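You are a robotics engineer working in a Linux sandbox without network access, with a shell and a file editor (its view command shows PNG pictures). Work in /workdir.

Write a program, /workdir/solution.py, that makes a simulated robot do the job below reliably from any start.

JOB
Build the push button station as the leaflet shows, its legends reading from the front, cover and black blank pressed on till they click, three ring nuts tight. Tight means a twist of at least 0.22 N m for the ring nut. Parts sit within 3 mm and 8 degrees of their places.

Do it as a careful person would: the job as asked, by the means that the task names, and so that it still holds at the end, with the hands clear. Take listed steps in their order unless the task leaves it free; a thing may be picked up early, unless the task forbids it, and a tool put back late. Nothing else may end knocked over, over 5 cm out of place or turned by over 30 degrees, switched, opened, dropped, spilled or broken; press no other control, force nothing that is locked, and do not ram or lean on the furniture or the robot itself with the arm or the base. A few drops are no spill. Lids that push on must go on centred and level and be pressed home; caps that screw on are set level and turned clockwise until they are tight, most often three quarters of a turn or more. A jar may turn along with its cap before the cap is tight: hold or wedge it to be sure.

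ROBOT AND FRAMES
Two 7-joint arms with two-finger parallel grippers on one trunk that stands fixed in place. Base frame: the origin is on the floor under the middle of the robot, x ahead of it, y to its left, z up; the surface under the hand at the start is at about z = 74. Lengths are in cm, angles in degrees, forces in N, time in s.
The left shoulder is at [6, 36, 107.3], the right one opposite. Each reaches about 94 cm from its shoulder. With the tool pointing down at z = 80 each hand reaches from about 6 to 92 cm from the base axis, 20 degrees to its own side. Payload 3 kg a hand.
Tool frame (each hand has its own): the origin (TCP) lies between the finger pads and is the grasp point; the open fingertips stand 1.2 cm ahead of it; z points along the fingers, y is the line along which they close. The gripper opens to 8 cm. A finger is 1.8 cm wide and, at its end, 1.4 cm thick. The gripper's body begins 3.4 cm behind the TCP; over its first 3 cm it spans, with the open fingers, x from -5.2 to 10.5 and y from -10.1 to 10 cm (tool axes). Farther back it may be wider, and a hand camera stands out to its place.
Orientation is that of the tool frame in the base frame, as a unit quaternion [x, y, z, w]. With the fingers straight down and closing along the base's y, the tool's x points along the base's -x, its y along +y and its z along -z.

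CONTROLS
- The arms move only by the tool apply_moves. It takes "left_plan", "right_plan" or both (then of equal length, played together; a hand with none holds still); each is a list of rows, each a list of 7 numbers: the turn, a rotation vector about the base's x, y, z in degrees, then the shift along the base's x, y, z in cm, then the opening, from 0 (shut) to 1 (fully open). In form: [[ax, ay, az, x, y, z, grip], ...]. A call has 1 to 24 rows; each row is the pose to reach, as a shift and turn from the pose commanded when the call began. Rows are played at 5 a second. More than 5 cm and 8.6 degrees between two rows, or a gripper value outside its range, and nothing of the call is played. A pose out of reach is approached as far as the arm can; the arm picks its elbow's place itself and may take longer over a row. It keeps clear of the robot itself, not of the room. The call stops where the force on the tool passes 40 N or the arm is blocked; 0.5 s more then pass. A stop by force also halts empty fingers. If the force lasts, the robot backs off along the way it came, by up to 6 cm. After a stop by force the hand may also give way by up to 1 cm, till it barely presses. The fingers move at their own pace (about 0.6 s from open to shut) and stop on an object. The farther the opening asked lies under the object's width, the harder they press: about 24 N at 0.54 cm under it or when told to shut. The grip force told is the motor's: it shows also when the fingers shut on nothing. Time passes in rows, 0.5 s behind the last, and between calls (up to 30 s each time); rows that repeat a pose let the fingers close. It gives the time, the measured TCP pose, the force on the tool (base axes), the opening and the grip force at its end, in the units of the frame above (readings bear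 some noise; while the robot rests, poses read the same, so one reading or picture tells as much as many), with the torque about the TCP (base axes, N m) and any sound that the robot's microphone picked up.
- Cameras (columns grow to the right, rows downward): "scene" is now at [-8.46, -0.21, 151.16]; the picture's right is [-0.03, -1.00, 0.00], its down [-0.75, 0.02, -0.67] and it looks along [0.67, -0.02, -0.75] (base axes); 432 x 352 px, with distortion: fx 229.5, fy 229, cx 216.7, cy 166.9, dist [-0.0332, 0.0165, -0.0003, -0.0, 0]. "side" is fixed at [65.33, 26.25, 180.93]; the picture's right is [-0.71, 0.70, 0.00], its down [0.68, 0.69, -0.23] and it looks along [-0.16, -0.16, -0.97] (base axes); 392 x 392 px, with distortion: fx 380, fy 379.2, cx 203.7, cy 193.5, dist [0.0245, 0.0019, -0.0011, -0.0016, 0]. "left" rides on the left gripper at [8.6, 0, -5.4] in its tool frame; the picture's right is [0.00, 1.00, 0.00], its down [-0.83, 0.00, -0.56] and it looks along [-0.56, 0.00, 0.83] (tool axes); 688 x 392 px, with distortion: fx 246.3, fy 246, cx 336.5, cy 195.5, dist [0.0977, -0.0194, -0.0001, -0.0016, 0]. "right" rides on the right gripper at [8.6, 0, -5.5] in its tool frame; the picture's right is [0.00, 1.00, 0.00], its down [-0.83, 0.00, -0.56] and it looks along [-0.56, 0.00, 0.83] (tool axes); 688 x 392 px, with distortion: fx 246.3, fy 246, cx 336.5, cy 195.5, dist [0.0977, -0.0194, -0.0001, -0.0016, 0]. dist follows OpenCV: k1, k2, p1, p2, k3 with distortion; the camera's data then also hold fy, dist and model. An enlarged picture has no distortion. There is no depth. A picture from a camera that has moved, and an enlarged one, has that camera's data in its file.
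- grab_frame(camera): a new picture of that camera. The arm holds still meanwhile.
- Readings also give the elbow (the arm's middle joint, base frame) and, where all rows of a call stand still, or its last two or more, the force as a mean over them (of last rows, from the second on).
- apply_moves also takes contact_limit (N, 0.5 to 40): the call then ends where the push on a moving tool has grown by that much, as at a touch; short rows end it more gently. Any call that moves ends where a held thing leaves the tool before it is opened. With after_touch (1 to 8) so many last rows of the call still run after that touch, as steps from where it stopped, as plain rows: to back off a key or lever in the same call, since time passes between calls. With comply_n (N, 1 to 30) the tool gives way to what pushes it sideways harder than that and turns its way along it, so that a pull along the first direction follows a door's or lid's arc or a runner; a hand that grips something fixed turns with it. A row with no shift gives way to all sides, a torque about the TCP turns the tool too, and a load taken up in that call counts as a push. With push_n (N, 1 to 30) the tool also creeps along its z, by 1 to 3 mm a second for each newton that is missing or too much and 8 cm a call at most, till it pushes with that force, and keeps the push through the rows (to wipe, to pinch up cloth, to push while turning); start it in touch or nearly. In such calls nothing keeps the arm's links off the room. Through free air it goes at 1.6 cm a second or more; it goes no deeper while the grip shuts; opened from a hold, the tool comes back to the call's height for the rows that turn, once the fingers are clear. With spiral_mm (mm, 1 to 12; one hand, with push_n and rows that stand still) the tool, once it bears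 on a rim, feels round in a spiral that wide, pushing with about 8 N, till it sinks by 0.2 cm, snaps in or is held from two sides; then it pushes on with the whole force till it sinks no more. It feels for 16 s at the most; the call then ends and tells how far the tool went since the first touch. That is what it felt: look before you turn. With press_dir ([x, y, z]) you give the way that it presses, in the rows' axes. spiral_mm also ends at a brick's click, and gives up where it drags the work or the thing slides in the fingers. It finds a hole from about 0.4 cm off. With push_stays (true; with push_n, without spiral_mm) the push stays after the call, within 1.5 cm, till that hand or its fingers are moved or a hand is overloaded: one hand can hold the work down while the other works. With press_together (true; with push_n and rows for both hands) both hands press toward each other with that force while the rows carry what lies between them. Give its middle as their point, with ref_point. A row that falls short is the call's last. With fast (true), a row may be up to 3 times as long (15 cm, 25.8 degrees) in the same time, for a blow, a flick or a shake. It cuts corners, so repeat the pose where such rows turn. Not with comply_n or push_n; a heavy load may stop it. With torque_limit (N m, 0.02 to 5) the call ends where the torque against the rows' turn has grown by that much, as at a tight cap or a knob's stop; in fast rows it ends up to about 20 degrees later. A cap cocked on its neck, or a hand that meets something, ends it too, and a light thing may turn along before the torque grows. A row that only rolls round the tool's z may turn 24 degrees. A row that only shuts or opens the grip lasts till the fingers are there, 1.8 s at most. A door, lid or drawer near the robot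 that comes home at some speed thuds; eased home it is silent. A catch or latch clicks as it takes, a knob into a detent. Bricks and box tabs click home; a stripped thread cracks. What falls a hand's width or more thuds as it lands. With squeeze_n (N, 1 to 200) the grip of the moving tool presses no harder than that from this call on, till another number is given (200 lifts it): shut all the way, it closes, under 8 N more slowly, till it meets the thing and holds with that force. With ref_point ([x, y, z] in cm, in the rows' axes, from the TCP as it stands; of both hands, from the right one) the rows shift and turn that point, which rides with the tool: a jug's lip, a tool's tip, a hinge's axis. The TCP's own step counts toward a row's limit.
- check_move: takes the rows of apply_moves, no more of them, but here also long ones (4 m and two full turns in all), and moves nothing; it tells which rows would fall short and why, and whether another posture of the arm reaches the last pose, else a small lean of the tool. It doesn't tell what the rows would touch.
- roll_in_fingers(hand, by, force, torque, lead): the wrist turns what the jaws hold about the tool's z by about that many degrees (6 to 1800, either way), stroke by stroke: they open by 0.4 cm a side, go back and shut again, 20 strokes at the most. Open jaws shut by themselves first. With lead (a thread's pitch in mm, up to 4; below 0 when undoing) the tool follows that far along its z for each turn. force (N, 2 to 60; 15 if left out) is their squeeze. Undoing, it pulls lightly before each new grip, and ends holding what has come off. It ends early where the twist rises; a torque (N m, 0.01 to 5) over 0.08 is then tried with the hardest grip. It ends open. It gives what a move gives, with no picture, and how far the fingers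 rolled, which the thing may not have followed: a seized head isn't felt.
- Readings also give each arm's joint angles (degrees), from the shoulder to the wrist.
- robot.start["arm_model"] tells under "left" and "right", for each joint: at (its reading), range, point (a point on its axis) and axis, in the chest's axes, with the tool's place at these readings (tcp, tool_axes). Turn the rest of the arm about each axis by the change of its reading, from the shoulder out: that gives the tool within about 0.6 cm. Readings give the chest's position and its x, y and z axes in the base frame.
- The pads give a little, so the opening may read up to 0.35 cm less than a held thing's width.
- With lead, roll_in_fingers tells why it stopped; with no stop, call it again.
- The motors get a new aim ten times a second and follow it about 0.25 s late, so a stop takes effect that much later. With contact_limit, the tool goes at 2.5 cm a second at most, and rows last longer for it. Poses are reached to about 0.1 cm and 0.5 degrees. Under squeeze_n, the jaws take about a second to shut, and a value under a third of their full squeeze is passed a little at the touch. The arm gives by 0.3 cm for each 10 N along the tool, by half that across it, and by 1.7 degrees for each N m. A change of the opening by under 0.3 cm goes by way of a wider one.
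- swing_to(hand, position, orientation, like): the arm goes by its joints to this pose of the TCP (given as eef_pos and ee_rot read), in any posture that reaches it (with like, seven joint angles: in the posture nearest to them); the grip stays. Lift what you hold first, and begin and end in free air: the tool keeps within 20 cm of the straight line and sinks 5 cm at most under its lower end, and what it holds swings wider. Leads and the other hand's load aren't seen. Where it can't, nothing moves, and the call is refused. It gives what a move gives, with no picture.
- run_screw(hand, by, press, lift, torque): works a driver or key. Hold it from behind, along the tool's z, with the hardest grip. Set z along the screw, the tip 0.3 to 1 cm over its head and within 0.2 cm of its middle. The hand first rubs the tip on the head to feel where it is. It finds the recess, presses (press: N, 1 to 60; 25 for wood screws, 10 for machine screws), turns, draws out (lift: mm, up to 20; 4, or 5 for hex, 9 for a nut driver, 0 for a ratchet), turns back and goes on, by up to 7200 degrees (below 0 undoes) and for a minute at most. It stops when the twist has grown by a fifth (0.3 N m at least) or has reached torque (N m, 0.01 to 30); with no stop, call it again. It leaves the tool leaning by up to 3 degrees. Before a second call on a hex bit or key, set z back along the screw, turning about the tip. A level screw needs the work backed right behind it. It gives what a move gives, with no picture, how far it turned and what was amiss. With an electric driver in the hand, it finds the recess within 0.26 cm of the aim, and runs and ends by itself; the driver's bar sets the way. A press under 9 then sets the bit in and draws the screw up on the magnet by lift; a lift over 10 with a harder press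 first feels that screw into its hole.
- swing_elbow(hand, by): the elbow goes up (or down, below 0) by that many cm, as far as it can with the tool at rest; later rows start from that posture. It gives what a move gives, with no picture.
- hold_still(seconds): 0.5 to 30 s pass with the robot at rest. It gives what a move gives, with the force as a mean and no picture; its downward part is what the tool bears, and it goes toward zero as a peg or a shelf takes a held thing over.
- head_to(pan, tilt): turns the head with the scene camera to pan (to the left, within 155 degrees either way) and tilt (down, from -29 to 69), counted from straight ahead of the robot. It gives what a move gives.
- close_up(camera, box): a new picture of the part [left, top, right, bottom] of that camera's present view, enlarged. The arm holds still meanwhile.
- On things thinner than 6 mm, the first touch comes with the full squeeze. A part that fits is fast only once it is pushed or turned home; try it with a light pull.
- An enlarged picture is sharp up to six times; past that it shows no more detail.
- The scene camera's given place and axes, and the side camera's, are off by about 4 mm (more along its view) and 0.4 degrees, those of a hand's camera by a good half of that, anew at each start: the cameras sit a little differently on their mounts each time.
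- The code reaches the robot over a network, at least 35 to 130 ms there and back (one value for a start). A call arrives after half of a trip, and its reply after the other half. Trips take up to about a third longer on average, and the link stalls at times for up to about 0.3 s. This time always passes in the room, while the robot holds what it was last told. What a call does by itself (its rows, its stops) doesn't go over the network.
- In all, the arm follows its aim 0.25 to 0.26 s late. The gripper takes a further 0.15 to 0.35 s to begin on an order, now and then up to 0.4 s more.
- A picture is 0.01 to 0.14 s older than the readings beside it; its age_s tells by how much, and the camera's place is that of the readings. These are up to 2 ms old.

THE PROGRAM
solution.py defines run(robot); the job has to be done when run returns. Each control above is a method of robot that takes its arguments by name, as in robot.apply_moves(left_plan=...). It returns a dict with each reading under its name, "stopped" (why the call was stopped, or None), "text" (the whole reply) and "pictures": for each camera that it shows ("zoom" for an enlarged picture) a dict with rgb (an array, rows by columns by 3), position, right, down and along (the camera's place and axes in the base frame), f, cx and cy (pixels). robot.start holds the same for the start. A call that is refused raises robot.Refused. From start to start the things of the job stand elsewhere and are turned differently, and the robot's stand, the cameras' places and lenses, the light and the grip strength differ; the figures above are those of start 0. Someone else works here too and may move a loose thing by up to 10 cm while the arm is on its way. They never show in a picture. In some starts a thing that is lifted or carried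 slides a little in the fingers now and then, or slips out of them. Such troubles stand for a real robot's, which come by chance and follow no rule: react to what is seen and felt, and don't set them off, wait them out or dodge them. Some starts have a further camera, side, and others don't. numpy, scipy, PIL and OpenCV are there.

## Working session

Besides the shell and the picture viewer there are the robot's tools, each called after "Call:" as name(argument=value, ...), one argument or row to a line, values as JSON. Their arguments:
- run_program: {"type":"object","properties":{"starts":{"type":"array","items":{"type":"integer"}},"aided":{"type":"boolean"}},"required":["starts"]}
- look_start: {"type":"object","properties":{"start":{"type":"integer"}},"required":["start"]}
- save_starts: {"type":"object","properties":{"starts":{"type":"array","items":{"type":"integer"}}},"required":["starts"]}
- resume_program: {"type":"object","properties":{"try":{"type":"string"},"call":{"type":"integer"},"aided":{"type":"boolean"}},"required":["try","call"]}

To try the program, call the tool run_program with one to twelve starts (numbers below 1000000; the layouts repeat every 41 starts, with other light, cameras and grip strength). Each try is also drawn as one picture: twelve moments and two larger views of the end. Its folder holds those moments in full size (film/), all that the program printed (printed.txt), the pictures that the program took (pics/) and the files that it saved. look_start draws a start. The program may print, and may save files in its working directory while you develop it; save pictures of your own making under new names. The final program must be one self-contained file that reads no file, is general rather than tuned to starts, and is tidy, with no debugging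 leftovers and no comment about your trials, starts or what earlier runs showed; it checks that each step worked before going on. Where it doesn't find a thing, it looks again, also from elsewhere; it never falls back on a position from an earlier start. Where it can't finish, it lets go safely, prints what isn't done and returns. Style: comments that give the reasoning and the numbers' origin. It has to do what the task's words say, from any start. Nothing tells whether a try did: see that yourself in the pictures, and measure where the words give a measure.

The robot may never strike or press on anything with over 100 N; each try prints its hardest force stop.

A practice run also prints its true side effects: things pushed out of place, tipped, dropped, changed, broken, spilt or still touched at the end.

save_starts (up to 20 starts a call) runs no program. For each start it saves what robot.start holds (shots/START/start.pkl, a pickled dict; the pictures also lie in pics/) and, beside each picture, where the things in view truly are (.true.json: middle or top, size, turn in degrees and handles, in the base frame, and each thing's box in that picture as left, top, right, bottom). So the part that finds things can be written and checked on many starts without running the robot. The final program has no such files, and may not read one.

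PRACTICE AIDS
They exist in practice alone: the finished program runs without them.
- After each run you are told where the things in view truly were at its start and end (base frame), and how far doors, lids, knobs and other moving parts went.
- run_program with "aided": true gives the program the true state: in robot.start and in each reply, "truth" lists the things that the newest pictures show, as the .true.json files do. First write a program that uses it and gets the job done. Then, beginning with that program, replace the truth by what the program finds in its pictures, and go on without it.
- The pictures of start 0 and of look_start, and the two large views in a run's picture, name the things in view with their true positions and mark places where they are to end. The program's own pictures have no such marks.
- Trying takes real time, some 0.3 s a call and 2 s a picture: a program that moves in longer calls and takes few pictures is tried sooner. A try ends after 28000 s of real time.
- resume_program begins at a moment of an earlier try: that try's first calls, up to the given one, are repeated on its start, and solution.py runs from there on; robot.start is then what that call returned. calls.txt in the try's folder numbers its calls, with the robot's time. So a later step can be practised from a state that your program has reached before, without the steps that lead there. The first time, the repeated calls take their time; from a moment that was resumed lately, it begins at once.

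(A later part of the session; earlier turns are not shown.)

```bash
cd /workdir && cat src/f_arm.py
```

```text
# ---------------------------------------------------------------- arms

class Setback(Exception):
    """A step did not work out: the hand is freed, and the part is looked for and tried again."""


class Link:
    """The robot, and a count of the catches that are shut: one more at each snap, one less at each pop."""

    def __init__(self, robot):
        self.robot, self.start, self.Refused, self.catches = robot, robot.start, robot.Refused, 0

    def __getattr__(self, name):
        def call(**arguments):
            reply = getattr(self.robot, name)(**arguments)
            heard = str(reply.get('heard'))
            self.catches += heard.count('snap') - heard.count('pop')
            return reply
        return call


def yaw_and_lean(T):
    """A tool's orientation as a turn about the vertical and the lean (a rotation vector) after it."""
    lean = unit(np.cross((0, 0, -1), T[..., :3, 2])) * tilt(T @ DOWN)[..., None]
    return heading(pose(turn=-lean) @ T @ DOWN), lean


def backed(T, by):
    """The tool's pose drawn back along its fingers."""
    return T @ pose((0, 0, -by))


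class Arm:
    def __init__(self, robot, side):
        self.robot, self.side, self.reading = robot, side, robot.start
        self.sign = 1 if side == 'left' else -1
        self.shoulder = np.add(robot.start['chest position'], robot.start['arm_model'][side]['point'][0])
        self.rest = at(DOWN, self.shoulder + (23, 27 * self.sign, -2))      # out of the head camera's view
        self.opening = 8.0
        self.held, self.in_hand = None, None        # the part's name, and its pose in the tool frame
        self.span = 0.0                             # the opening at which it was gripped
        self.lost = {}                              # parts that slipped out, and where
        self.lens = robot.start['pictures'][side]
        self.mount = inv(self.tool) @ camera_pose(self.lens)
        self.correction = np.eye(4)                 # how the camera really sits on its mount

    @property
    def tool(self):
        return pose(self.reading[self.side + '_eef_pos'],
                    Rotation.from_quat(self.reading[self.side + '_ee_rot']).as_rotvec(degrees=True))

    @property
    def width(self):
        return self.reading[self.side + '_gripper_width']

    @property
    def twist(self):
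        return self.reading[self.side + '_ft_torque'][2]

    def wrist(self, T):
        """The middle of the wrist: by the arm's model 20.7 cm behind the TCP, 8.8 cm toward the shoulder."""
        behind = backed(T, 20.7)[..., :3, 3]
        inward = unit((self.shoulder - behind) * (1, 1, 0))
        return behind + 8.8 * (pose(turn=yaw_and_lean(T)[1])[..., :3, :3] @ inward[..., None])[..., 0]

    def mid_yaw(self, T):
        """The yaw at which the last joint is in the middle of its range, 164 degrees from each end."""
        out = backed(T, 20.7)[..., :3, 3] - self.shoulder
        return np.degrees(np.arctan2(out[..., 1], out[..., 0])) - 45 * self.sign

    def roll(self, T):
        return wrapped(yaw_and_lean(T)[0] - self.mid_yaw(T))

    def effort(self, T):
        """How awkward these poses are. The arm is straight at 71 cm from shoulder to wrist."""
        stretch, roll = norm(self.wrist(T) - self.shoulder, axis=-1), abs(self.roll(T))
        effort = np.maximum(abs(stretch - 47) - 15, 0) / 3 + (roll / 100) ** 3 + tilt(T @ DOWN) / 12
        return np.where((stretch > 70.5) | (stretch < 22) | (roll > 162), np.inf, effort)

    def route(self, *poses, step=4.4, turn=7.6, least=0):
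        """Rows from the first pose through the others, in arcs round the shoulder and the way that the last joint can."""
        keys, path = [], []
        for T in poses:
            x, y, z = T[:3, 3] - self.shoulder
            keys.append(np.r_[np.arctan2(y, x), np.hypot(x, y), z, yaw_and_lean(T)[1], self.mid_yaw(T) + self.roll(T)])
        for a, b in zip(keys, keys[1:]):
            d = b - a
            length = norm(d[:3] * (max(a[1], b[1]), 1, 1))
            rows = int(np.ceil(max(length / step, (norm(d[3:6]) + abs(d[6])) / turn, least) - 1e-3))
            path += [pose(self.shoulder + (k[1] * np.cos(k[0]), k[1] * np.sin(k[0]), k[2]), k[3:6]) @ spin(k[6]) @ DOWN
                     for k in np.linspace(a, b, rows + 1)[1:]]
        return path or [poses[-1]]

    def plan(self, path):
        tool = self.tool
        return {self.side + '_plan': [[*map(float, turn_between(tool, T)), *map(float, T[:3, 3] - tool[:3, 3]),
                                       self.opening / 8] for T in path]}

    def can_follow(self, *poses):
        routes = (self.route(self.tool, *poses, step=step, turn=1.5 * step) for step in (15, 25, 60))
        try:
            reply = self.robot.check_move(**self.plan(next((rows for rows in routes if len(rows) <= 24), poses)))
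        except self.robot.Refused:
            return False
        return self.side + ' hand would fall short' not in reply

    def play(self, path, **options):
        """One call; true if it ran to its end."""
        self.reading = self.robot.apply_moves(**self.plan(path), **options)
        if self.held and self.width < self.span / 2:
            name, self.held = self.held, None
            self.lost[name] = self.tool @ self.in_hand
            raise Setback(f'the {name} slipped out of the fingers')
        if self.held and self.width < self.span - 0.3:
            if abs(self.width - 2.3) < 0.2 and SHAPES[self.held].kind == 'operator':
                self.in_hand = self.in_hand @ pose((0, 0, -2.2))        # it hangs by its cap
            self.span = self.width
            raise Setback(f'the {self.held} has slid in the fingers')
        return not self.reading['stopped']

    def follow(self, path, **options):
        """Plays the path call by call, as long as the arm keeps up with it."""
        return all(np.less(gap(self.tool, path[k]), (4.95, 8.55)).all() and self.play(path[k:k + 24], **options)
                   for k in range(0, len(path), 24))

    def move(self, *poses, step=4.4, rest=1):
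        """A move through free air. Before a picture the arm needs about 4 rows to come to rest."""
        path = self.route(self.tool, *poses, step=step)
        self.follow(path + path[-1:] * rest)
        distance, angle = gap(self.tool, poses[-1])
        if distance > 1.2 or angle > 5:
            raise Setback(f'the {self.side} arm stopped {distance:.1f} cm and {angle:.0f} degrees short')

    def settle(self, goal, within=0.04):
        """Rows count from the pose last commanded, so asking again for what is missing takes up the error."""
        for _ in range(5):
            off = (goal - self.tool)[:3, 3]
            if norm(off * (1, 1, 0.5)) < within and gap(self.tool, goal)[1] < 0.7:
                break
            aim = nudged(self.tool, 0.7 * np.r_[off, turn_between(self.tool, goal)])
            self.play(self.route(self.tool, aim) + [aim])

    def feel(self, goal, step, limit):
        """Goes toward the goal; gives the distance that is left if it meets something, else 0."""
        start = self.tool
        if self.follow(self.route(start, goal, step=step), contact_limit=limit):
            return 0.0
        return (goal - self.tool)[:3, 3] @ unit((goal - start)[:3, 3])

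    def press(self, force, rows=6, **options):
        self.play([self.tool] * rows, push_n=force, press_dir=[0, 0, -1], **options)

    def run_down(self, lead):
        """Spins what is between the fingers clockwise till the twist rises, and opens them."""
        self.held = None
        for _ in range(3):
            self.reading = self.robot.roll_in_fingers(hand=self.side, by=720, force=15, lead=lead)
            if self.reading['stopped']:
                break
        self.open(5.6)

    def tighten(self, torque):
        """Takes a nut anew by its flats, turns it in small steps and opens; true if the wrist bore the torque."""
        self.unroll(lag=4)
        self.shut()
        readings = [0.0]
        while len(readings) < 30 and np.mean(readings[-2:]) < torque:
            self.play([self.tool @ spin(2 if readings[-1] < torque else 0)] * 2)
            readings.append(self.twist)
        self.open(5.6)
        return np.mean(readings[-2:]) >= torque

    @property
    def joints(self):
        return np.array(self.reading[self.side + '_joint angles'])

    def unroll(self, lag=0):
        """Rolls the last joint to the middle of its range, by whole eighths of a turn less the lag."""
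        angle = 45 * round(self.sign * self.joints[6] / 45) - lag
        self.play([self.tool @ spin(angle * min(row / 9, 1)) for row in range(1, 12)])

    def unwind(self):
        """Swings to the rest pose in a plain posture: rows alone can wind joints up to their ends."""
        x, y, _ = self.rest[:3, 3] - self.shoulder
        bearing = -self.sign * np.degrees(np.arctan2(y, x))
        self.reading = self.robot.swing_to(hand=self.side, position=[float(v) for v in self.rest[:3, 3]],
                                           orientation=[0, 1, 0, 0], like=[bearing, -25, 0, 140, 0, 65, bearing])

    def open(self, opening):
        self.held, self.opening = None, min(opening, 8.0)
        self.play([self.tool])

    def shut(self):
        self.opening = 0.0
        self.play([self.tool])
        self.span = self.width

    def picture(self, points=None):
        """An undistorted picture of the whole view or, enlarged, of the part that holds these points."""
        size = np.array(self.lens['rgb'].shape[1::-1])
        middle, half = size / 2, size / 2
        if points is not None:
            local = apply(inv(self.tool @ self.mount), points)
            uv = (self.lens['cx'], self.lens['cy']) + self.lens['f'] * local[:, :2] / np.maximum(local[:, 2:], 1)
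            half = half * np.clip(((np.ptp(uv, axis=0) + 50) / size).max(), 0.3, 1)
            middle = np.clip((uv.min(0) + uv.max(0)) / 2, half, size - half)
        reply = self.robot.close_up(camera=self.side, box=[float(v) for v in (*(middle - half), *(middle + half))])
        view = View(reply['pictures']['zoom'], self.correction)
        view.tool = view.given @ inv(self.mount)
        view.hand = [(fingers(round(self.width, 1)), view.tool)]
        return view
```

```bash
cd /workdir && cat src/g_cell.py
```

```text
# ---------------------------------------------------------------- what stands where

SEEN = 0.22         # least score of a sighting, and least share of its edges that a part shows
BY_EASE = sorted(SHAPES, key=lambda name: (SHAPES[name] is NUT, -SHAPES[name].radius))
OVER_ALL = 84.0     # 2 cm over a standing operator, wherever someone may have put it


def best_fit(shape, others, views, likely, spread, axes=np.eye(4)):
    """Measures from the likely pose and spread; the others have to fit clearly better to be believed."""
    narrow = measure(shape, likely[0], views, likely[1], axes)
    wide = max((measure(shape, T, views, spread, axes) for T in others), key=lambda fit: fit[1])
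    return wide if wide[1] > 1.1 * narrow[1] else narrow


def attitudes(leans):
    """The tool pointing down at many yaws and these leans: the angles and the poses."""
    yaws, leans = np.reshape(np.meshgrid(range(-180, 180, 15), leans), (2, -1))
    return yaws, leans, spin(yaws) @ pose(turn=np.outer(leans, (0, 1, 0))) @ DOWN


class Cell:
    """Keeps the places of all things up to date, and the hands clear of them."""

    def __init__(self, robot):
        self.robot = Link(robot)
        self.arms = [Arm(self.robot, side) for side in ('left', 'right')]
        self.places = {}                    # poses of the leaflet, the box and the loose parts
        self.built = ()                     # names of the parts in their seats
        self.clutter = np.zeros((0, 3))     # points on large things that are no part of the kit
        self.rails = np.zeros((0, 3))       # points on the rails near the part that was last looked at
        self.engaged = set()                # parts that a catch or thread holds: lifting one would wreck the rest
        self.strayed = set()                # parts that may lie anyhow, after a setback
        self.bench, self.board, self.vacant = None, None, None      # plans of table top, board and bare board
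        self.head_error = np.zeros(3)       # by how much the head camera misplaces things

    def seat(self, name):
        return self.places['box'] @ SEATS[name]

    def on_seat(self, name, within):
        """Whether a part that is not yet fastened lies in or just over its seat."""
        if name not in SEATS:
            return False
        off = (self.places[name] - self.seat(name))[:3, 3]
        return norm(off * (1, 1, 0.3)) < within and tilt(self.places[name]) < 25 * within

    def things(self, *but):
        """(shape, pose) of all that is known and in no hand."""
        poses = {**self.places, **{name: self.seat(name) for name in self.built}}
        return [(SHAPES[name], T) for name, T in poses.items() if name not in (*but, *(arm.held for arm in self.arms))]

    def obstacles(self, *but):
        return np.concatenate([self.rails] + [apply(T, shape.points) for shape, T in self.things(*but)])

    # ------------------------------------------------------------ keeping clear

    def clearance(self, arm, T, opening, points, floor=BOARD):
        """The least gap between the hand at T and the points or the bench."""
        local = apply(inv(T), points)
        near = np.r_[local[(abs(local - (0, 0, -12)) < (15, 15, 20)).all(1)], [(0, 0, 99)]]
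        wrist = arm.wrist(T)
        body = min(HAND.distance(near).min(), HAND.lowest(T) - BOARD,
                   min(norm(points - wrist, axis=1).min(initial=99), wrist[2] - BOARD) - 7)
        tips = fingers(round(opening, 1))
        return min(body - 0.3, tips.distance(near).min(), 5 * (tips.lowest(T) - floor) + 0.3)

    def crowding(self, arm, T, opening, points, floor=BOARD):
        """A price for working at T. The clutter's size is a guess, so it forbids nothing."""
        room = self.clearance(arm, T, opening, points, floor)
        if room < 0.05:
            return np.inf
        return 4 * max(1.2 - room, 0) + 3 * np.clip(1 - self.clearance(arm, T, opening, self.clutter, 0), 0, 4)

    def room(self, arm, T, points):
        """The least gap that the hand at T, with what it holds, leaves."""
        room = self.clearance(arm, T, max(arm.opening, arm.width), points, 0)
        if arm.held:
            room = min(room, SHAPES[arm.held].distance(apply(inv(T @ arm.in_hand), points)).min(initial=99))
        return room

    def travel(self, arm, goal):
        """Up, across over all that may stand on the bench, and down."""
        if tilt(arm.tool @ DOWN) > 40 > tilt(goal @ DOWN) and not arm.held and norm((goal - arm.tool)[:2, 3]) > 1:
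            # The wrist comes out of a steep lean best at the spot where it went into it.
            self.travel(arm, at(spin(yaw_and_lean(arm.tool)[0]) @ DOWN, (*arm.tool[:2, 3], OVER_ALL + 4)))
        start, points = arm.tool, np.r_[self.obstacles(), self.clutter]
        load = [(HAND, np.eye(4)), (fingers(8), np.eye(4))] + ([(SHAPES[arm.held], arm.in_hand)] if arm.held else [])

        def over(T, rise, back):
            low = min(shape.lowest(T @ grip) for shape, grip in load)
            inward = unit((arm.shoulder - T[:3, 3]) * (1, 1, 0))
            return pose(back * inward + (0, 0, max(OVER_ALL + rise - low, 0))) @ T

        enough, ways = min(2, self.room(arm, start, points), self.room(arm, goal, points)) - 0.1, []
        for rise, back in sorted(((r, b) for r in range(0, 22, 3) for b in (0, 7, 14)), key=sum):
            via = over(start, rise, back), over(goal, rise, back)
            ways.append((min(self.room(arm, T, points) for T in arm.route(start, *via, goal, step=2.5, turn=12)), via))
            if ways[-1][0] > enough:
                break
        arm.move(*max(ways, key=lambda way: way[0])[1], goal, rest=4)

    def carry(self, arm, goal):
        """Takes the held part round things rather than over them, and no higher than it must."""
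        shape, start, points = SHAPES[arm.held], arm.tool, np.r_[self.obstacles(), self.clutter]
        if np.less(gap(start, goal), (3, 5)).all() and self.room(arm, start, points) > 1:
            return arm.move(goal, rest=4)
        bends = np.random.default_rng(0).normal(size=(400, 2, 3)) * np.linspace(0, 20, 400)[:, None, None] * (1, 1, 0)

        def bent(bends, rows):
            line = np.array([start] + arm.route(start, goal, step=99, turn=999, least=rows))
            share = np.linspace(0, 1, len(line))[:, None]
            return pose(3 * share * (1 - share) * np.c_[1 - share, share] @ bends) @ line

        ways = bent(bends, 12)
        foot = apply(ways @ arm.in_hand, shape.points[::len(shape.points) // 12])[..., :2]
        risk = (8 * np.clip(1 - spatial.cKDTree(points[:, :2]).query(foot, distance_upper_bound=4)[0] / 4, 0, 1)
                + 1 * ~on_plan(self.vacant, foot) + 20 * ~on_plan(self.bench, foot)).max(-1)
        steps = norm(np.diff(ways[..., :2, 3], axis=1), axis=-1)
        cost = (steps * (2 + risk[:, 1:] + risk[:, :-1])).sum(1) / 2 + np.minimum(arm.effort(ways), 99).sum(1)
        best = cost.argmin()
        way = bent(bends[best], min(max(steps[best].max() * 3, len(arm.route(start, goal, turn=7)), 2), 21))
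        way[:, 2, 3] += BOARD + 2.5 - shape.lowest(way @ arm.in_hand)
        way[[0, -1]] = start, goal
        for T in way:
            while self.room(arm, T, points) < 2 and T[2, 3] < 110:
                T[2, 3] += 0.7
        way[:, 2, 3] = ndimage.maximum_filter1d(way[:, 2, 3], 3)
        if arm.can_follow(*way, goal):
            arm.move(*way, goal, rest=4)
        else:
            self.travel(arm, goal)

    def park(self, arm):
        if gap(arm.tool, arm.rest)[0] > 5:
            self.travel(arm, arm.rest)
        if abs(arm.joints[[2, 4]]).max() > 45:
            arm.unwind()

    def reaches(self, arm, *poses):
        """Whether the arm can go through these poses. Only one arm is over the bench at a time."""
        self.park(self.arms[arm is self.arms[0]])
        return arm.can_follow(*poses)

    # ------------------------------------------------------------ the head camera

    def head_view(self):
        """The bench, put together from three enlargements, with both arms out of the way."""
        for arm in self.arms:
            self.park(arm)
        self.robot.head_to(pan=-3, tilt=52)
        self.robot.hold_still(seconds=0.5)
        size = np.array(self.robot.start['pictures']['scene']['rgb'].shape[1::-1])

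        def enlarged(low, high):
            return self.robot.close_up(camera='scene', box=[float(v) for v in (*low, *high)])['pictures']['zoom']

        wide, tiles = enlarged((0, 0), size), []
        for y in (30, -8, -46):
            uv = View(wide).project([(50, y, BOARD), (50, y - 30, BOARD)])
            half = size / size[0] * norm(uv[1] - uv[0])
            middle = np.clip(uv[0], half, size - half)
            tiles.append(enlarged(middle - half, middle + half))
        view = View(stitched(wide, tiles))
        view.camera = pose(-self.head_error) @ view.camera
        return view

    def survey(self):
        """Looks for all things, the plainest first: what is found masks the rest. Then maps the bench."""
        view = self.head_view()
        for name in BY_EASE:
            found = sight(SHAPES[name], view, self.things(), tries=7)
            if found and found[0][0] > 0.6 * SEEN:
                self.places[name] = found[0][1]
        self.bench = ndimage.binary_erosion(view.plan(view.bench, TABLE) > 0.5, iterations=10)
        self.vacant = ndimage.binary_erosion(ndimage.gaussian_filter(view.plan(view.paints['board'], BOARD), 1) > 0.5,
                                             iterations=3)
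        outline = cv2.convexHull(np.argwhere(ndimage.binary_opening(self.vacant, iterations=3))[:, ::-1].astype(np.int32))
        self.board = cv2.fillConvexPoly(np.zeros(self.vacant.shape, np.uint8), outline, 1) > 0
        # A column over the bench may be filled as far up as the picture shows no bench behind it.
        filled = (1 - view.paints['ground']) * (1 - view.paints['metal']) * (1 - view.paints['white']) > 0.5
        filled &= ~ndimage.binary_dilation(view.covered(self.things()), iterations=6)
        filled = cv2.morphologyEx(filled.astype(np.uint8), cv2.MORPH_CLOSE, np.ones((5, 5)))
        filled = cv2.morphologyEx(filled, cv2.MORPH_OPEN, np.ones((21, 21))) * view.bench
        levels = np.arange(TABLE + 1, TABLE + 16, 2)
        columns = np.cumprod([view.plan(filled, z) > 0.5 for z in levels], axis=0)[:, ::4, ::4]
        level, i, j = np.nonzero(columns)
        self.clutter = np.c_[PLAN[::4, ::4][i, j], levels[level]]

    # ------------------------------------------------------------ the hand cameras

    def go_over(self, options, opening, rise, but=None):
        """Of (price, arm, pose), goes `rise` over the best that has room and is in reach; gives arm and pose."""
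        points = self.obstacles(but)
        options = [(cost + self.crowding(arm, T, opening, points), arm, T) for cost, arm, T in cheapest(options, 200)]
        for _, arm, T in cheapest(options, 12):
            if self.reaches(arm, raised(T, rise)):
                self.travel(arm, raised(T, rise))
                return arm, T
        raise Setback('no hand gets there')

    def go_and_face(self, arms, point, distance, yaw=0, lean=0):
        """Aims a hand camera at the point, from as near to this yaw and lean as can be; gives the arm."""
        yaws, leans, turned = attitudes((-30, -15, 0, 15, 30))
        wish, options = abs(wrapped(yaws - yaw)) / 20 + abs(leans - lean) / 6, []
        for rank, arm in enumerate(arms):
            poses = at(turned, point - turned[:, :3, :3] @ apply(arm.mount, (0, 0, distance)) - (0, 0, 1))
            options += [(cost + 4 * rank, arm, T) for cost, T in zip(wish + arm.effort(poses), poses)]
        return self.go_over(options, 8, 1)[0]

    def handiest(self, *points):
        """The arms, that one first which best reaches all these points."""
        poses = pose(np.array(points) + (0, 0, 4))
        return sorted(self.arms, key=lambda arm: abs(norm(arm.wrist(poses @ DOWN) - arm.shoulder, axis=1) - 44).max()
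                      + 3 * (gap(arm.tool, arm.rest)[0] < 5))

    def spot(self, name, view):
        """Looks on the bench for a thing, around its last place; true if it is there."""
        shape = station_shape(self.built) if name == 'box' else SHAPES[name]
        point = apply(self.places[name], shape.middle)
        view.blockers = view.hand + self.things(name, *self.built * (name == 'box'))
        found = sight(shape, view, view.blockers, self.places[name])
        found.sort(key=lambda f: norm(apply(f[1], shape.middle) - point) / 50 - f[0])
        if found and found[0][0] > SEEN:
            self.places[name] = found[0][1]
        return bool(found) and found[0][0] > SEEN

    def hunt(self, name, arm, views):
        """Looks from two more sides for a part that may lie anyhow; true if it is there."""
        shape, last = SHAPES[name], self.places[name]
        starts = [last] + ([self.places[name]] if self.spot(name, views[0]) else [])
        point = np.r_[apply(last, shape.middle)[:2], BOARD + 3]
        for turn in (105, -105):
            with suppress(Setback):
                self.go_and_face([arm], point, 23 + shape.radius / 2, yaw_and_lean(views[0].tool)[0] + turn)
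                views.append(arm.picture(point + (10 + shape.radius) * np.r_[np.eye(3), -np.eye(3)] * (1, 1, 0.3)))
        for view in views:
            self.see_station(view)
            view.blockers = view.hand + self.things(name)
        levels = np.where(ndimage.binary_dilation(self.board, iterations=3), BOARD, TABLE)
        twins = [apply(T, shape.middle) for other, T in self.things(name) if other is shape]
        if name in self.engaged:
            self.places[name], quality = measure(shape, last, views, (0.2, 0.2, 0.4, 4, 4, 20 if shape is NUT else 2))
            if quality > 1.5 * SEEN:
                return True
        for score, T in hunter(shape).hunt(views, self.things(name), point, levels, starts):
            if score > SEEN and all(norm(apply(T, shape.middle) - twin) > 1 for twin in twins):
                self.places[name] = T @ shape.over if shape is NUT and tilt(T) > 90 else T      # a nut has no wrong side
                return True
        return False

    def leads(self, name):
        """Where a thing may be: its last place, what the head sees, its seat, what the hands see from high up."""
        shape = station_shape(self.built) if name == 'box' else SHAPES[name]

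        def sightings(view):
            view.blockers = view.hand + self.things(name, *self.built * (name == 'box'))
            return [T for score, T in sight(shape, view, view.blockers, tries=7)[:2] if score > 0.6 * SEEN]

        if name in self.places:
            yield self.places[name]
        yield from sightings(self.head_view())
        if name in SEATS:
            yield self.seat(name)
        middle = np.r_[PLAN[self.board].mean(0), BOARD]
        for arm, yaw in product(self.arms, (0, 120)):
            with suppress(Setback):
                self.go_and_face([arm], middle + (0, 22 * arm.sign, 0), 36, -yaw * arm.sign)
                yield from sightings(arm.picture())

    def locate(self, name, arms=None):
        """Finds a thing with a hand camera; gives the arm and its views."""
        shape, searched = SHAPES[name], []
        for T in self.leads(name):
            point = apply(T, shape.middle)
            if any(norm(point - other) < 5 for other in searched) and name in SEATS:
                continue
            self.places[name] = T
            goal = self.places['box'] @ SEATS.get(name, np.eye(4))
            with suppress(Setback):
                arm = self.go_and_face(arms or self.handiest(point, goal[:3, 3]), point, 19 + shape.radius / 2,
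                                       60 * (len(searched) % 2))
                views = [arm.picture()]
                if name not in self.strayed and self.spot(name, views[0]) or name in SEATS and self.hunt(name, arm, views):
                    self.see_rails(name, views[0])
                    if shape.kind == 'plate':
                        self.places[name] = by_legend(shape, self.places[name], views)
                    return arm, views
            del self.places[name]
            searched.append(point)
        raise Setback(f'the {name} is not to be seen')

    def see_rails(self, name, view):
        """The rails near a part: wood on the board, where both their foot and their top would show it."""
        wood = view.paints['wood'] * ~view.covered(view.hand + self.things())
        spots = np.mgrid[-8:8:0.2, -8:8:0.2, 0:1].reshape(3, -1).T + (*self.places[name][:2, 3], BOARD)
        found = on_plan(self.board, spots)
        for height in (0.15, 0.75):
            found &= sample(wood, view.project(spots + (0, 0, height))[None])[0] > 0.5
        self.rails = np.r_[spots[found] + (0, 0, 0.4), spots[found] + (0, 0, 0.85)]

    def see_neighbours(self, name, view):
        """The head camera's places are too rough for the gaps between the parts, and may be out of date."""
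        for other in self.places.keys() & SEATS.keys() - {name}:
            shape, T = SHAPES[other], self.places[other]
            point = apply(T, shape.middle)
            if norm(point - self.places[name][:3, 3]) < 14 and view.inside(view.project([point]), 30).all():
                view.blockers = view.hand + self.things(other)
                T, quality = measure(shape, T, [view], (0.5, 0.5, 0.3, 1, 1, 10))
                if quality > 2 * SEEN:
                    self.places[other] = T
                elif not view.hidden(point[None]).any():
                    self.spot(other, view)

    def calibrate(self, arm):
        """Finds how the camera sits on its mount: the box has to be at one place in all views."""
        views = self.locate('box', [arm])[1]
        box = self.places['box']
        for yaw, lean in ((-75, 0), (0, 30), (75, 0)):
            self.go_and_face([arm], apply(box, BOX.middle), 20, yaw, lean)
            views.append(arm.picture(apply(box, BOX.corners)))
            views[-1].blockers = views[-1].hand + self.things('box')

        def places(x, view):
            return nudged(box, (x[0], x[1], 0, 0, 0, x[2])), view.given @ pose(x[3:6], x[6:])

        # The mount's spread is the one that the robot's description gives.
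        x, quality = align(BOX, views, places, (0.3, 0.3, 0.5, 0.25, 0.25, 0.45, 0.3, 0.3, 0.3))
        if quality < 2 * SEEN:
            raise Setback(f'the views of the {arm.side} camera disagree')
        self.places['box'], arm.correction = places(x, views[0])[0], pose(x[3:6], x[6:])

    def see_station(self, view, *blockers):
        """Measures the station anew, as it slides at a touch; false if it is not about where it was."""
        shape = station_shape(self.built)
        view.blockers = view.hand + list(blockers) + self.things('box', *self.built)
        T, quality = measure(shape, self.places['box'], [view], (0.25, 0.25, 0.03, 0.01, 0.01, 1.5))
        if quality > 1.5 * SEEN:
            self.places['box'] = at(T, (*T[:2, 3], BOARD))
        return quality > 1.5 * SEEN


def cheapest(options, count):
    return sorted((option for option in options if option[0] < np.inf), key=lambda option: option[0])[:count]
```

```bash
cd /workdir && cat src/h_job.py
```

```text
# ---------------------------------------------------------------- the job

# goal: the part's pose, or None to turn it over. turn: that in its seat, or None for a stop on the way.
Plan = namedtuple('Plan', 'arm grasp width goal turn')

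LEAD = 1.5          # of the barrel's thread, mm per turn; a nut is down after three turns
CAUGHT = ('cover', 'blank')         # held by catches, which take at about 5 N
FASTENED = (*CAUGHT, 'nut')
TIGHT = 0.27        # 0.22 is asked for, the sensor errs by 0.02; from about 0.32 the nut may force the fingers open


def off_the_board(tools):
    """These poses, raised till the fingertips clear the board, and a price for how far the part then falls."""
    drop = np.maximum(BOARD + 0.1 - fingers(6).lowest(tools), 0)
    tools = at(tools, tools[..., :3, 3] + drop[..., None] * (0, 0, 1))
    return tools, np.where((drop < 1.2) & (HAND.lowest(tools) > BOARD + 0.4), 4 * drop, np.inf)


class Job(Cell):
    def __init__(self, robot):
        super().__init__(robot)
        self.missed = []            # tool poses at which a grasp has failed

    def prepare(self):
        self.survey()
        surveyed = self.places.get('box')
        for arm in self.arms:
            self.persist(self.calibrate, arm)
        if surveyed is not None and gap(surveyed, self.places['box'])[0] < 3:
            self.head_error = (surveyed - self.places['box'])[:3, 3] * (1, 1, 0)
            self.clutter -= self.head_error
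            for name in self.places.keys() - {'box'}:
                self.places[name] = pose(-self.head_error) @ self.places[name]

    def persist(self, step, subject, tries=8):
        for left in reversed(range(tries)):
            try:
                return step(subject)
            except Setback as setback:
                print('Setback:', setback)
                self.strayed.add(subject)
                self.free_hands()
                if not left:
                    raise

    def free_hands(self):
        """Puts a held part down, and draws the hands back."""
        for arm in self.arms:
            for _ in range(2):
                with suppress(Setback):
                    if arm.held:
                        self.put_down(arm)
            while arm.lost:
                name, T = arm.lost.popitem()
                self.places[name] = at(upright(T), (*T[:2, 3], BOARD))
            if not arm.opening:
                arm.open(arm.width + 1)
            if fingers(8).lowest(arm.tool) < OVER_ALL:
                arm.follow(arm.route(arm.tool, raised(backed(arm.tool, 3), 3), step=1), contact_limit=15)

    def fit(self, name):
        """Brings a part to its seat, by way of the board if no one grasp suits both places."""
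        for _ in range(5):
            looker, views = self.locate(name)
            kind = SHAPES[name].kind
            if not self.on_seat(name, 1):
                self.engaged.discard(name)
            if kind not in FASTENED and self.on_seat(name, 0.3) and self.sits(name, looker):
                return
            self.see_neighbours(name, views[0])
            plan = self.choose(name, looker)
            if not plan:
                self.make_room(name)
                continue
            stays = name in self.engaged or kind in FASTENED and self.on_seat(name, 0.3)
            self.grip(name, plan, views)
            if plan.turn is not None:
                if not stays:
                    self.insert(name, plan)
                self.fasten(name, plan.arm)
                if not self.sits(name, plan.arm):
                    raise Setback(f'the {name} does not sit in its seat')
                return
            if plan.goal is None:
                self.strayed.add(name)
                self.put_down(self.hand_over(plan.arm))
            else:
                self.put_down(plan.arm, plan.goal)
        raise Setback(f'the {name} gets no nearer to its seat')

    def make_room(self, name):
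        """For a part that no hand can get at: moves the nearest loose one away, else drags it into the open."""
        T = self.places[name]
        away = {other: SHAPES[other].distance(apply(inv(self.places[other]) @ T, SHAPES[name].middle))
                for other in self.places.keys() & SEATS.keys() - self.engaged - {name}}
        for other in sorted(away, key=away.get):
            if away[other] < (10 if SHAPES[other].kind == 'operator' else 5):
                looker, views = self.locate(other)
                if (plan := self.choose(other, looker, T[:3, 3])) and plan.goal is not None:
                    self.grip(other, plan, views)
                    return self.put_down(plan.arm, plan.goal)
        if SHAPES[name].lowest(T) > BOARD + 0.5:
            raise Setback(f'found no way to take the {name}')
        return self.drag(name)

    # ------------------------------------------------------------ planning

    def choose(self, name, looker, shun=None):
        """The arm, grasp and goal that cost least and that the robot says it can reach, if any.

        With a place to shun, the part is only to be moved away from there.
        """
        shape, T = SHAPES[name], self.places[name]
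        how, exact = HANDLING[shape.kind], grasps(shape)
        turns = spin(np.arange(how.turns) * 360 / how.turns)
        seats = self.seat(name) @ turns
        # At the seat the camera best looks across the box.
        at_seat = (np.where(tilt(exact.poses @ DOWN) < how.slant + 1, 0, np.inf)[:, None]
                   + 1.5 * abs((turns @ exact.poses[:, None])[..., 1, 0]))
        picks = self.picks(name, exact, looker)
        plan = None if shun is not None else self.best_plan(name, exact, picks, seats, at_seat, how.stop + 0.3, turns)
        if plan or name in self.engaged:
            return plan
        # A stop is as good as the next step from it: to the seat, or else onto the part's foot.
        stops, costs = self.stops(name, T, shun)
        tools, onward = stops @ exact.poses[:, None], []
        for arm in self.arms:
            then = np.minimum((at_seat + arm.effort(seats @ exact.poses[:, None])).min(1),
                              np.where(tilt(exact.poses @ DOWN) < 56, 12, np.inf))
            onward.append(np.where(HAND.lowest(tools) > BOARD + 0.4, arm.effort(tools) + (exact.prices + then)[:, None], np.inf))
        costs = costs + np.minimum(np.min(onward, axis=(0, 1)), 30)
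        plan = self.best_plan(name, exact, picks, stops, costs[None], 0.3)
        if not plan:
            rough = pinches(shape)
            picks = self.picks(name, rough, looker)
            plan = self.best_plan(name, rough, picks, stops, costs[None], 0.3)
            if not plan and tilt(T) > 100:
                plan = self.best_plan(name, rough, picks, raised(T, 3)[None], np.zeros((1, 1)), 0)
                return plan and plan._replace(goal=None)
        return plan

    def picks(self, name, holds, looker):
        """For each arm, the price of taking the part in each of these ways."""
        shape, T = SHAPES[name], self.places[name]
        tools, points, floor = T @ holds.poses, self.obstacles(name), min(shape.lowest(T), BOARD)
        possible = (HAND.lowest(tools) > BOARD) & (fingers(6).lowest(tools) > floor - 0.5) & (tilt(tools @ DOWN) < 75)
        picks = {}
        for arm in self.arms:
            prices = holds.prices + np.maximum(arm.effort(tools), arm.effort(backed(tools, 5))) + (arm is not looker)
            picks[arm], usable = np.full(len(prices), np.inf), np.flatnonzero(possible & (prices < np.inf))
            for k in usable[np.argsort(prices[usable])]:
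                misses = sum(np.less(gap(tools[k], miss), (1.2, 25)).all() for miss in self.missed)
                if misses < 3 and (picks[arm] < np.inf).sum() < 100:
                    picks[arm][k] = prices[k] + 6 * misses + self.crowding(arm, tools[k], holds.widths[k] + 1.2, points, floor)
        return picks

    def best_plan(self, name, holds, picks, goals, costs, height, turns=None):
        """costs: for each hold and goal. height: at which over its goal the part is let go."""
        points, options = self.obstacles(name), []
        for arm in self.arms:
            usable = np.flatnonzero(picks[arm] < np.inf)
            tools, drop = off_the_board(raised(goals @ holds.poses[usable, None], height))
            total = (picks[arm][:, None] + costs)[usable] + drop + arm.effort(raised(tools, 3))
            options += [(total[k, j], arm, usable[k], j, tools[k, j]) for k in range(len(usable)) for j in np.argsort(total[k])[:12]]
        options = [(cost + self.crowding(arm, place, holds.widths[k] + 1, points), arm, k, j, place)
                   for cost, arm, k, j, place in cheapest(options, 300)]
        refusals = Counter()
        for _, arm, k, j, place in cheapest(options, 300):
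            pick = self.places[name] @ holds.poses[k]
            if refusals[arm, k] < 2 and refusals.total() < 40:
                if self.reaches(arm, raised(pick, 7), pick, raised(pick, 7), raised(place, 5), place):
                    return Plan(arm, holds.poses[k], holds.widths[k], goals[j], None if turns is None else turns[j])
                refusals[arm, k] += 1
        return None

    def stops(self, name, T, shun=None):
        """Poses on the bare board in which the part, now at T, can be let go, and a price for each."""
        shape = SHAPES[name]
        ways = [(np.eye(4), 0)] + [(pose(turn=np.multiply(axis, angle)), 1 + angle / 10) for angle in HANDLING[shape.kind].tilts
                                   for axis in ((1, 0, 0), (-1, 0, 0), (0, 1, 0), (0, -1, 0))]
        if shape.kind == 'operator' and tilt(T) > 30:
            # One that can't be stood up from where it lies is first laid where there is room.
            ways += [(pose(turn=(0, 90, 0)) @ spin(angle), 8) for angle in (0, 90, 180, 270)]
        spots = PLAN[::5, ::5][(self.vacant & self.bench)[::5, ::5]]
        spots = (pose(np.c_[spots, np.zeros(len(spots))])[:, None] @ spin(np.arange(0, 360, 30))).reshape(-1, 4, 4)
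        near, found = spatial.cKDTree(self.obstacles(name)[:, :2]), []
        for attitude, price in ways:
            poses = raised(spots @ attitude, BOARD - shape.lowest(attitude))
            foot = apply(poses, shape.points[::len(shape.points) // 30 + 1])
            room = near.query(foot[..., :2], distance_upper_bound=8)[0].min(1)
            costs = price + norm(poses[:, :2, 3] - T[:2, 3], axis=1) / 15 + np.maximum(6 - room, 0)
            if shun is not None:
                costs += np.maximum(16 - norm(poses[:, :2, 3] - shun[:2], axis=1), 0)
            usable = np.flatnonzero(on_plan(self.vacant, foot).all(1) & (room > 2))
            usable = usable[np.argsort(costs[usable])[:150 if price else 400]]
            found.append((poses[usable], costs[usable]))
        return map(np.concatenate, zip(*found))

    def nearest_stop(self, arm):
        """Where to put the held part down; at worst where it lay."""
        points = self.obstacles()
        stops, costs = self.stops(arm.held, arm.tool @ arm.in_hand)
        tools, drop = off_the_board(raised(stops @ inv(arm.in_hand), 0.3))
        costs = costs + drop + arm.effort(tools) + abs(arm.roll(tools) - arm.roll(arm.tool)) / 60
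        options = [(cost + self.crowding(arm, T, arm.width + 1, points), T, stop)
                   for cost, T, stop in cheapest(zip(costs, tools, stops), 100)]
        return next((stop for _, T, stop in cheapest(options, 20) if arm.can_follow(raised(T, 3), T)), self.places[arm.held])

    # ------------------------------------------------------------ taking and putting down

    def grip(self, name, plan, views):
        arm, shape, T = plan.arm, SHAPES[name], self.places[name]
        arm.opening = plan.width + 1.2
        self.travel(arm, backed(T @ plan.grasp, 6.5))
        view = arm.picture(apply(T, shape.corners))
        view.blockers = view.hand + self.things(name)
        if len(visible_edges(shape, T, view)) > 40 and measure(shape, T, [view], (0.3, 0.3, 0.3, 3, 3, 4))[1] < SEEN:
            raise Setback(f'the {name} is no longer where it was')
        # Most likely it stands level, on the table, on the board or on rails.
        levels = np.array([TABLE, BOARD, BOARD + RAILS.get(shape.kind, 0), self.seat(name)[2, 3]][:3 + int(self.on_seat(name, 1))])
        level = at(upright(T), (*T[:2, 3], levels[abs(levels - T[2, 3]).argmin()]))
        likely = (level, (0.3, 0.3, 0.005, 0.01, 0.01, 4)) if np.less(gap(T, level), (0.6, 8)).all() else (T, (0.1, 0.1, 0.1, 2, 2, 2))
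        T, _ = best_fit(shape, [T], [*views, view], likely, (0.3, 0.3, 0.3, 4, 4, 4))
        self.places[name], tool = T, T @ plan.grasp
        if shape.kind == 'plate' and by_legend(shape, T, [*views, view]) is not T:
            raise Setback(f'the {name} lies the other way up')
        self.missed.append(tool)
        arm.move(backed(tool, 3.5))
        if arm.feel(tool, 0.4, 4) > 0.25:
            raise Setback(f'a finger met something on the way to the {name}')
        arm.settle(tool, 0.08)
        if fingers(8).lowest(tool) < shape.lowest(T) + 0.1 < BOARD + 0.3:
            # A plate flat on the bench is thinner than the camera's error, so the bench is felt for.
            arm.feel(raised(tool, -0.4), 0.06, 2)
        self.take(name, arm, inv(plan.grasp), plan.width)
        arm.in_hand = at(inv(arm.tool) @ T, (inv(arm.tool) @ T)[:3, 3] * (1, 0, 1) + arm.in_hand[:3, 3] * (0, 1, 0))      # the fingers centre it
        self.missed.pop()

    def take(self, name, arm, in_hand, width):
        arm.shut()
        if not max(width - 0.45, 0.08) < arm.width < width + 0.3:
            raise Setback(f'the fingers shut to {arm.width:.1f} cm on the {name}')
        arm.held, arm.in_hand = name, in_hand

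    def lift(self, arm):
        if arm.feel(raised(arm.tool, 2.5), 0.5, 8) > 0.3:
            name = arm.held
            self.missed.append(arm.tool)
            self.let_go(arm, 0.6)
            raise Setback(f'the {name} is caught on something')

    def hand_over(self, giver):
        """Passes an upturned part to the other hand, which can hold it the right way up; gives that arm."""
        name, taker, holds = giver.held, self.arms[giver is self.arms[0]], grasps(SHAPES[giver.held])
        own = np.r_[fingers(round(giver.width, 1)).fine_skin[:, :3], HAND.points]
        takes = [(price, G, width) for G, width, price in zip(giver.in_hand @ holds.poses, holds.widths, holds.prices) if G[2, 2] < -0.6
                 and min(part.distance(apply(inv(G), own)).min() for part in (HAND, fingers(width), fingers(width + 1.2))) > 0.15]
        # The hands meet side on, high enough for their bodies to clear all that stands on the bench.
        meetings = [pose((x, 0, OVER_ALL + 12)) @ spin(yaw) @ pose(turn=(-lean * giver.sign, 0, 0)) @ DOWN @ spin(roll)
                    for x in (45, 55) for yaw in (-20, 0, 20) for lean in (75, 90) for roll in range(0, 360, 45)]
        options = [(price + giver.effort(T) + taker.effort(T @ G), T, G, width) for T in meetings for price, G, width in takes]
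        self.lift(giver)
        for _, T, G, width in cheapest(options, 40):
            if self.reaches(giver, T) and taker.can_follow(backed(T @ G, 12)):
                break
        else:
            raise Setback(f'the hands cannot meet to turn the {name} over')
        self.travel(giver, T)
        taker.opening = width + 1.2
        self.travel(taker, backed(giver.tool @ G, 12))
        taker.move(backed(giver.tool @ G, 3))
        if taker.feel(giver.tool @ G, 0.4, 4) > 0.25:
            raise Setback(f'a finger met something on the way to the {name}')
        taker.settle(giver.tool @ G, 0.08)
        self.take(name, taker, inv(G) @ giver.in_hand, width)
        self.let_go(giver, 0.6)
        giver.move(backed(giver.tool, 12))
        self.park(giver)
        return taker

    def touch(self, name, point):
        """Sets the fingertips down on this point of a part, from whichever side has room; gives the arm."""
        turned = attitudes((-20, 0, 20, 35, 50))[2]
        tools = at(turned, point - 1.2 * turned[:, :3, 2])
        tools[:, 2, 3] += point[2] + 0.3 - fingers(0.5).lowest(tools)
        for arm in self.arms:
            arm.opening = 0.5
        arm, T = self.go_over([(cost, arm, T) for arm in self.arms for cost, T in zip(arm.effort(tools), tools)], 0.5, 3, name)
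        arm.feel(raised(T, 0.4), 0.5, 3)
        arm.settle(raised(T, 0.4), 0.08)
        arm.feel(raised(T, -0.9), 0.12, 3)
        return arm

    def drag(self, name):
        """Slides a part out into the open under the fingertips: rubber grips it better than the board does."""
        shape, T = SHAPES[name], self.places[name]
        points, near = apply(T, shape.points), spatial.cKDTree(self.obstacles(name)[:, :2])
        way = max(spin(np.arange(0, 360, 15))[:, :3, 0], key=lambda way: sum(
            min(near.query((points + far * way)[:, :2])[0].min(), 4) - 2 * (not on_plan(self.vacant, T[:3, 3] + far * way)) for far in range(1, 8)))
        arm = self.touch(name, np.r_[apply(T, shape.middle)[:2], points[:, 2].max()])
        arm.play(arm.route(arm.tool, pose(6 * way) @ arm.tool, step=0.4), push_n=4, press_dir=[0, 0, -1])
        self.places[name] = pose(6 * way) @ T
        arm.move(raised(arm.tool, 4), step=1)

    def see_held(self, arm, view):
        """Measures the part in the fingers. It can slide along the pads and turn about their axis."""
        shape, T = SHAPES[arm.held], view.tool @ arm.in_hand
        view.blockers = view.hand + self.things()
        turn = 2.5 if shape.kind == 'operator' else 0.5         # a round barrel has no flats to line it up
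        slid = [raised(T, -by) for by in ((0.3, 1.4) if shape.kind == 'operator' else (0.3,))]
        T, quality = best_fit(shape, slid, [view], (T, (0.1, 0.04, 0.015, 0.2, 0.2, turn)), (0.4, 0.05, 0.4, 1, 6, turn), view.tool)
        if quality < 1.7 * SEEN:
            raise Setback(f'the {arm.held} is not to be made out in the fingers')
        arm.in_hand = inv(view.tool) @ T
        return shape, T

    def put_down(self, arm, goal=None):
        name, goal = arm.held, self.nearest_stop(arm) if goal is None else goal
        self.lift(arm)
        self.carry(arm, raised(goal @ inv(arm.in_hand), 2.5))
        arm.feel(raised(goal @ inv(arm.in_hand), -1.2), 0.25, 3)
        T = arm.tool @ arm.in_hand
        self.places[name] = T if tilt(T) > 60 else at(upright(T), (*T[:2, 3], BOARD))
        self.let_go(arm, 0.6)

    def let_go(self, arm, by):
        arm.open(arm.width + 0.1 + 2 * by)
        arm.follow(arm.route(arm.tool, backed(arm.tool, 3.5), step=0.7))
        arm.move(backed(arm.tool, 3), rest=3)

    # ------------------------------------------------------------ fitting

    def aim(self, name, plan):
        """The tool's pose with the part in its seat. Both are measured in one picture, so its errors cancel."""
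        arm, kind = plan.arm, SHAPES[name].kind
        # The cover would hide the box, so it is looked at from beside it.
        side = np.sign((inv(self.seat(name)) @ self.places[name])[0, 3])
        offset = pose((7 * side * (kind == 'cover'), 0, HANDLING[kind].hover))
        for _ in range(4):
            hover = self.seat(name) @ offset @ plan.turn @ inv(arm.in_hand)
            self.carry(arm, hover)
            view = arm.picture(np.r_[apply(arm.tool @ arm.in_hand, SHAPES[name].corners), apply(self.seat(name), SHAPES[name].corners)])
            held = self.see_held(arm, view)
            if not self.see_station(view, held):
                self.locate('box', [arm])
            elif gap(hover, self.seat(name) @ offset @ plan.turn @ inv(arm.in_hand))[0] < 1:
                break
        else:
            raise Setback('the station is not to be seen from over it')
        seat = self.seat(name)
        if kind in ('plate', 'nut'):
            # An operator has 0.13 cm of play, twice that of the part that goes over its barrel.
            operator = name.replace(kind, 'operator')
            view.blockers = view.hand + [held] + self.things(operator)
            T, quality = measure(SHAPES[operator], self.seat(operator), [view], (0.08, 0.08, 0.02, 0.3, 0.3, 0.01))
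            if quality > SEEN:
                seat = pose((apply(T, (0, 0, 5.8)) - self.seat(operator)[:3, 3]) * (1, 1, 0)) @ seat
        return seat @ plan.turn @ inv(arm.in_hand)

    def lower(self, arm, goal, how):
        """Feels the part down into its close fit; true if it went in."""
        arm.move(at(goal, (*goal[:2, 3], arm.tool[2, 3])))
        if arm.feel(raised(goal, how.entry + 0.3), 0.4, 4) > 0.3:
            return False
        arm.settle(raised(goal, how.entry + 0.3), 0.03)
        bottom = raised(goal, how.stop - 0.15)
        arm.feel(bottom, 0.12, 4)
        # Caught on the rim, it mostly slides in under a light push. A spiral would drag a part that has.
        for options in ({}, dict(spiral_mm=2)):
            if arm.tool[2, 3] - bottom[2, 3] > 0.55:
                arm.press(5, **options)
        return arm.tool[2, 3] - bottom[2, 3] < 0.55

    def insert(self, name, plan):
        arm, how = plan.arm, HANDLING[SHAPES[name].kind]
        self.lift(arm)
        for _ in range(3):
            goal = self.aim(name, plan)
            if self.lower(arm, goal, how):
                self.places[name] = goal @ arm.in_hand
                return
            arm.move(raised(arm.tool, how.entry + 1.5), step=0.8)
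        raise Setback(f'the {name} does not go in')

    def fasten(self, name, arm):
        """Screws or presses the part home, if it is one of those, and lets go."""
        kind = SHAPES[name].kind
        if kind == 'nut':
            arm.press(4)
            self.engaged.add(name)
            for _ in range(3):
                arm.run_down(LEAD)
                if arm.tighten(TIGHT):
                    return self.let_go(arm, 0)
            arm.unroll()
            raise Setback(f'the {name} did not get tight')
        for force in {'cover': (6, 12, 20), 'blank': (6,)}.get(kind, ()):
            if self.robot.catches <= CAUGHT.index(kind):
                arm.press(force, 10)
        if kind in CAUGHT and self.robot.catches > CAUGHT.index(kind):
            self.engaged.add(name)
        self.let_go(arm, 0.35)

    def latch(self, name):
        """Taps on the cover and the blank while a catch is open. Fingers that grip, or over 10 N, can spring the blank's."""
        caught = [other for other in reversed(CAUGHT) if other in self.built]
        for other, force in [(other, force) for force in (6, 10) for other in caught]:
            if self.robot.catches < len(caught):
                arm = self.touch(other, apply(self.seat(other), (0, 0, SHAPES[other].corners[:, 2].max())))
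                arm.press(force, 8)
                arm.move(raised(arm.tool, 4), step=0.7, rest=3)
        if self.robot.catches < len(caught):
            raise Setback(f'after the {name}, no click from the {" or the ".join(caught)}')

    def sits(self, name, arm):
        """Looks whether the part sits in its seat. One view tells depth badly, so doubt calls for more."""
        shape, views = SHAPES[name], []
        turn = 20 if shape is NUT else 3
        for yaw in (None, 75, -75):
            if views:
                self.go_and_face([arm], self.seat(name)[:3, 3], 16, yaw_and_lean(views[0].tool)[0] + yaw)
            views.append(arm.picture(apply(self.seat(name), shape.corners * (1, 1, 1) + 5 * unit(shape.corners * (1, 1, 0)))))
            if not self.see_station(views[-1]):
                raise Setback('the station is not where it was')
            views[-1].blockers = views[-1].hand + self.things(name)
            seated = at(upright(self.places[name]), self.seat(name)[:3, 3])
            T, quality = best_fit(shape, [seated], views, (seated, (0.1, 0.1, 0.05, 0.5, 0.5, turn)), (0.2, 0.2, 0.6, 6, 6, turn))
            if quality > 1.5 * SEEN and gap(T, seated)[0] < 0.25 and tilt(T) < 4:
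                del self.places[name]
                self.built += (name,)
                return True
        self.places[name] = T
        return False


def run(robot):
    job = Job(robot)
    try:
        job.prepare()
        for name in SEATS:
            job.persist(job.fit, name)
            job.persist(job.latch, name, tries=2)
    except (Setback, robot.Refused) as reason:
        print('Gave up:', reason)
    for arm in job.arms:
        with suppress(Setback, robot.Refused):
            job.park(arm)
    missing = [name for name in SEATS if name not in job.built]
    print('Not done: ' + ', '.join(missing) if missing else 'The station is built.')
```

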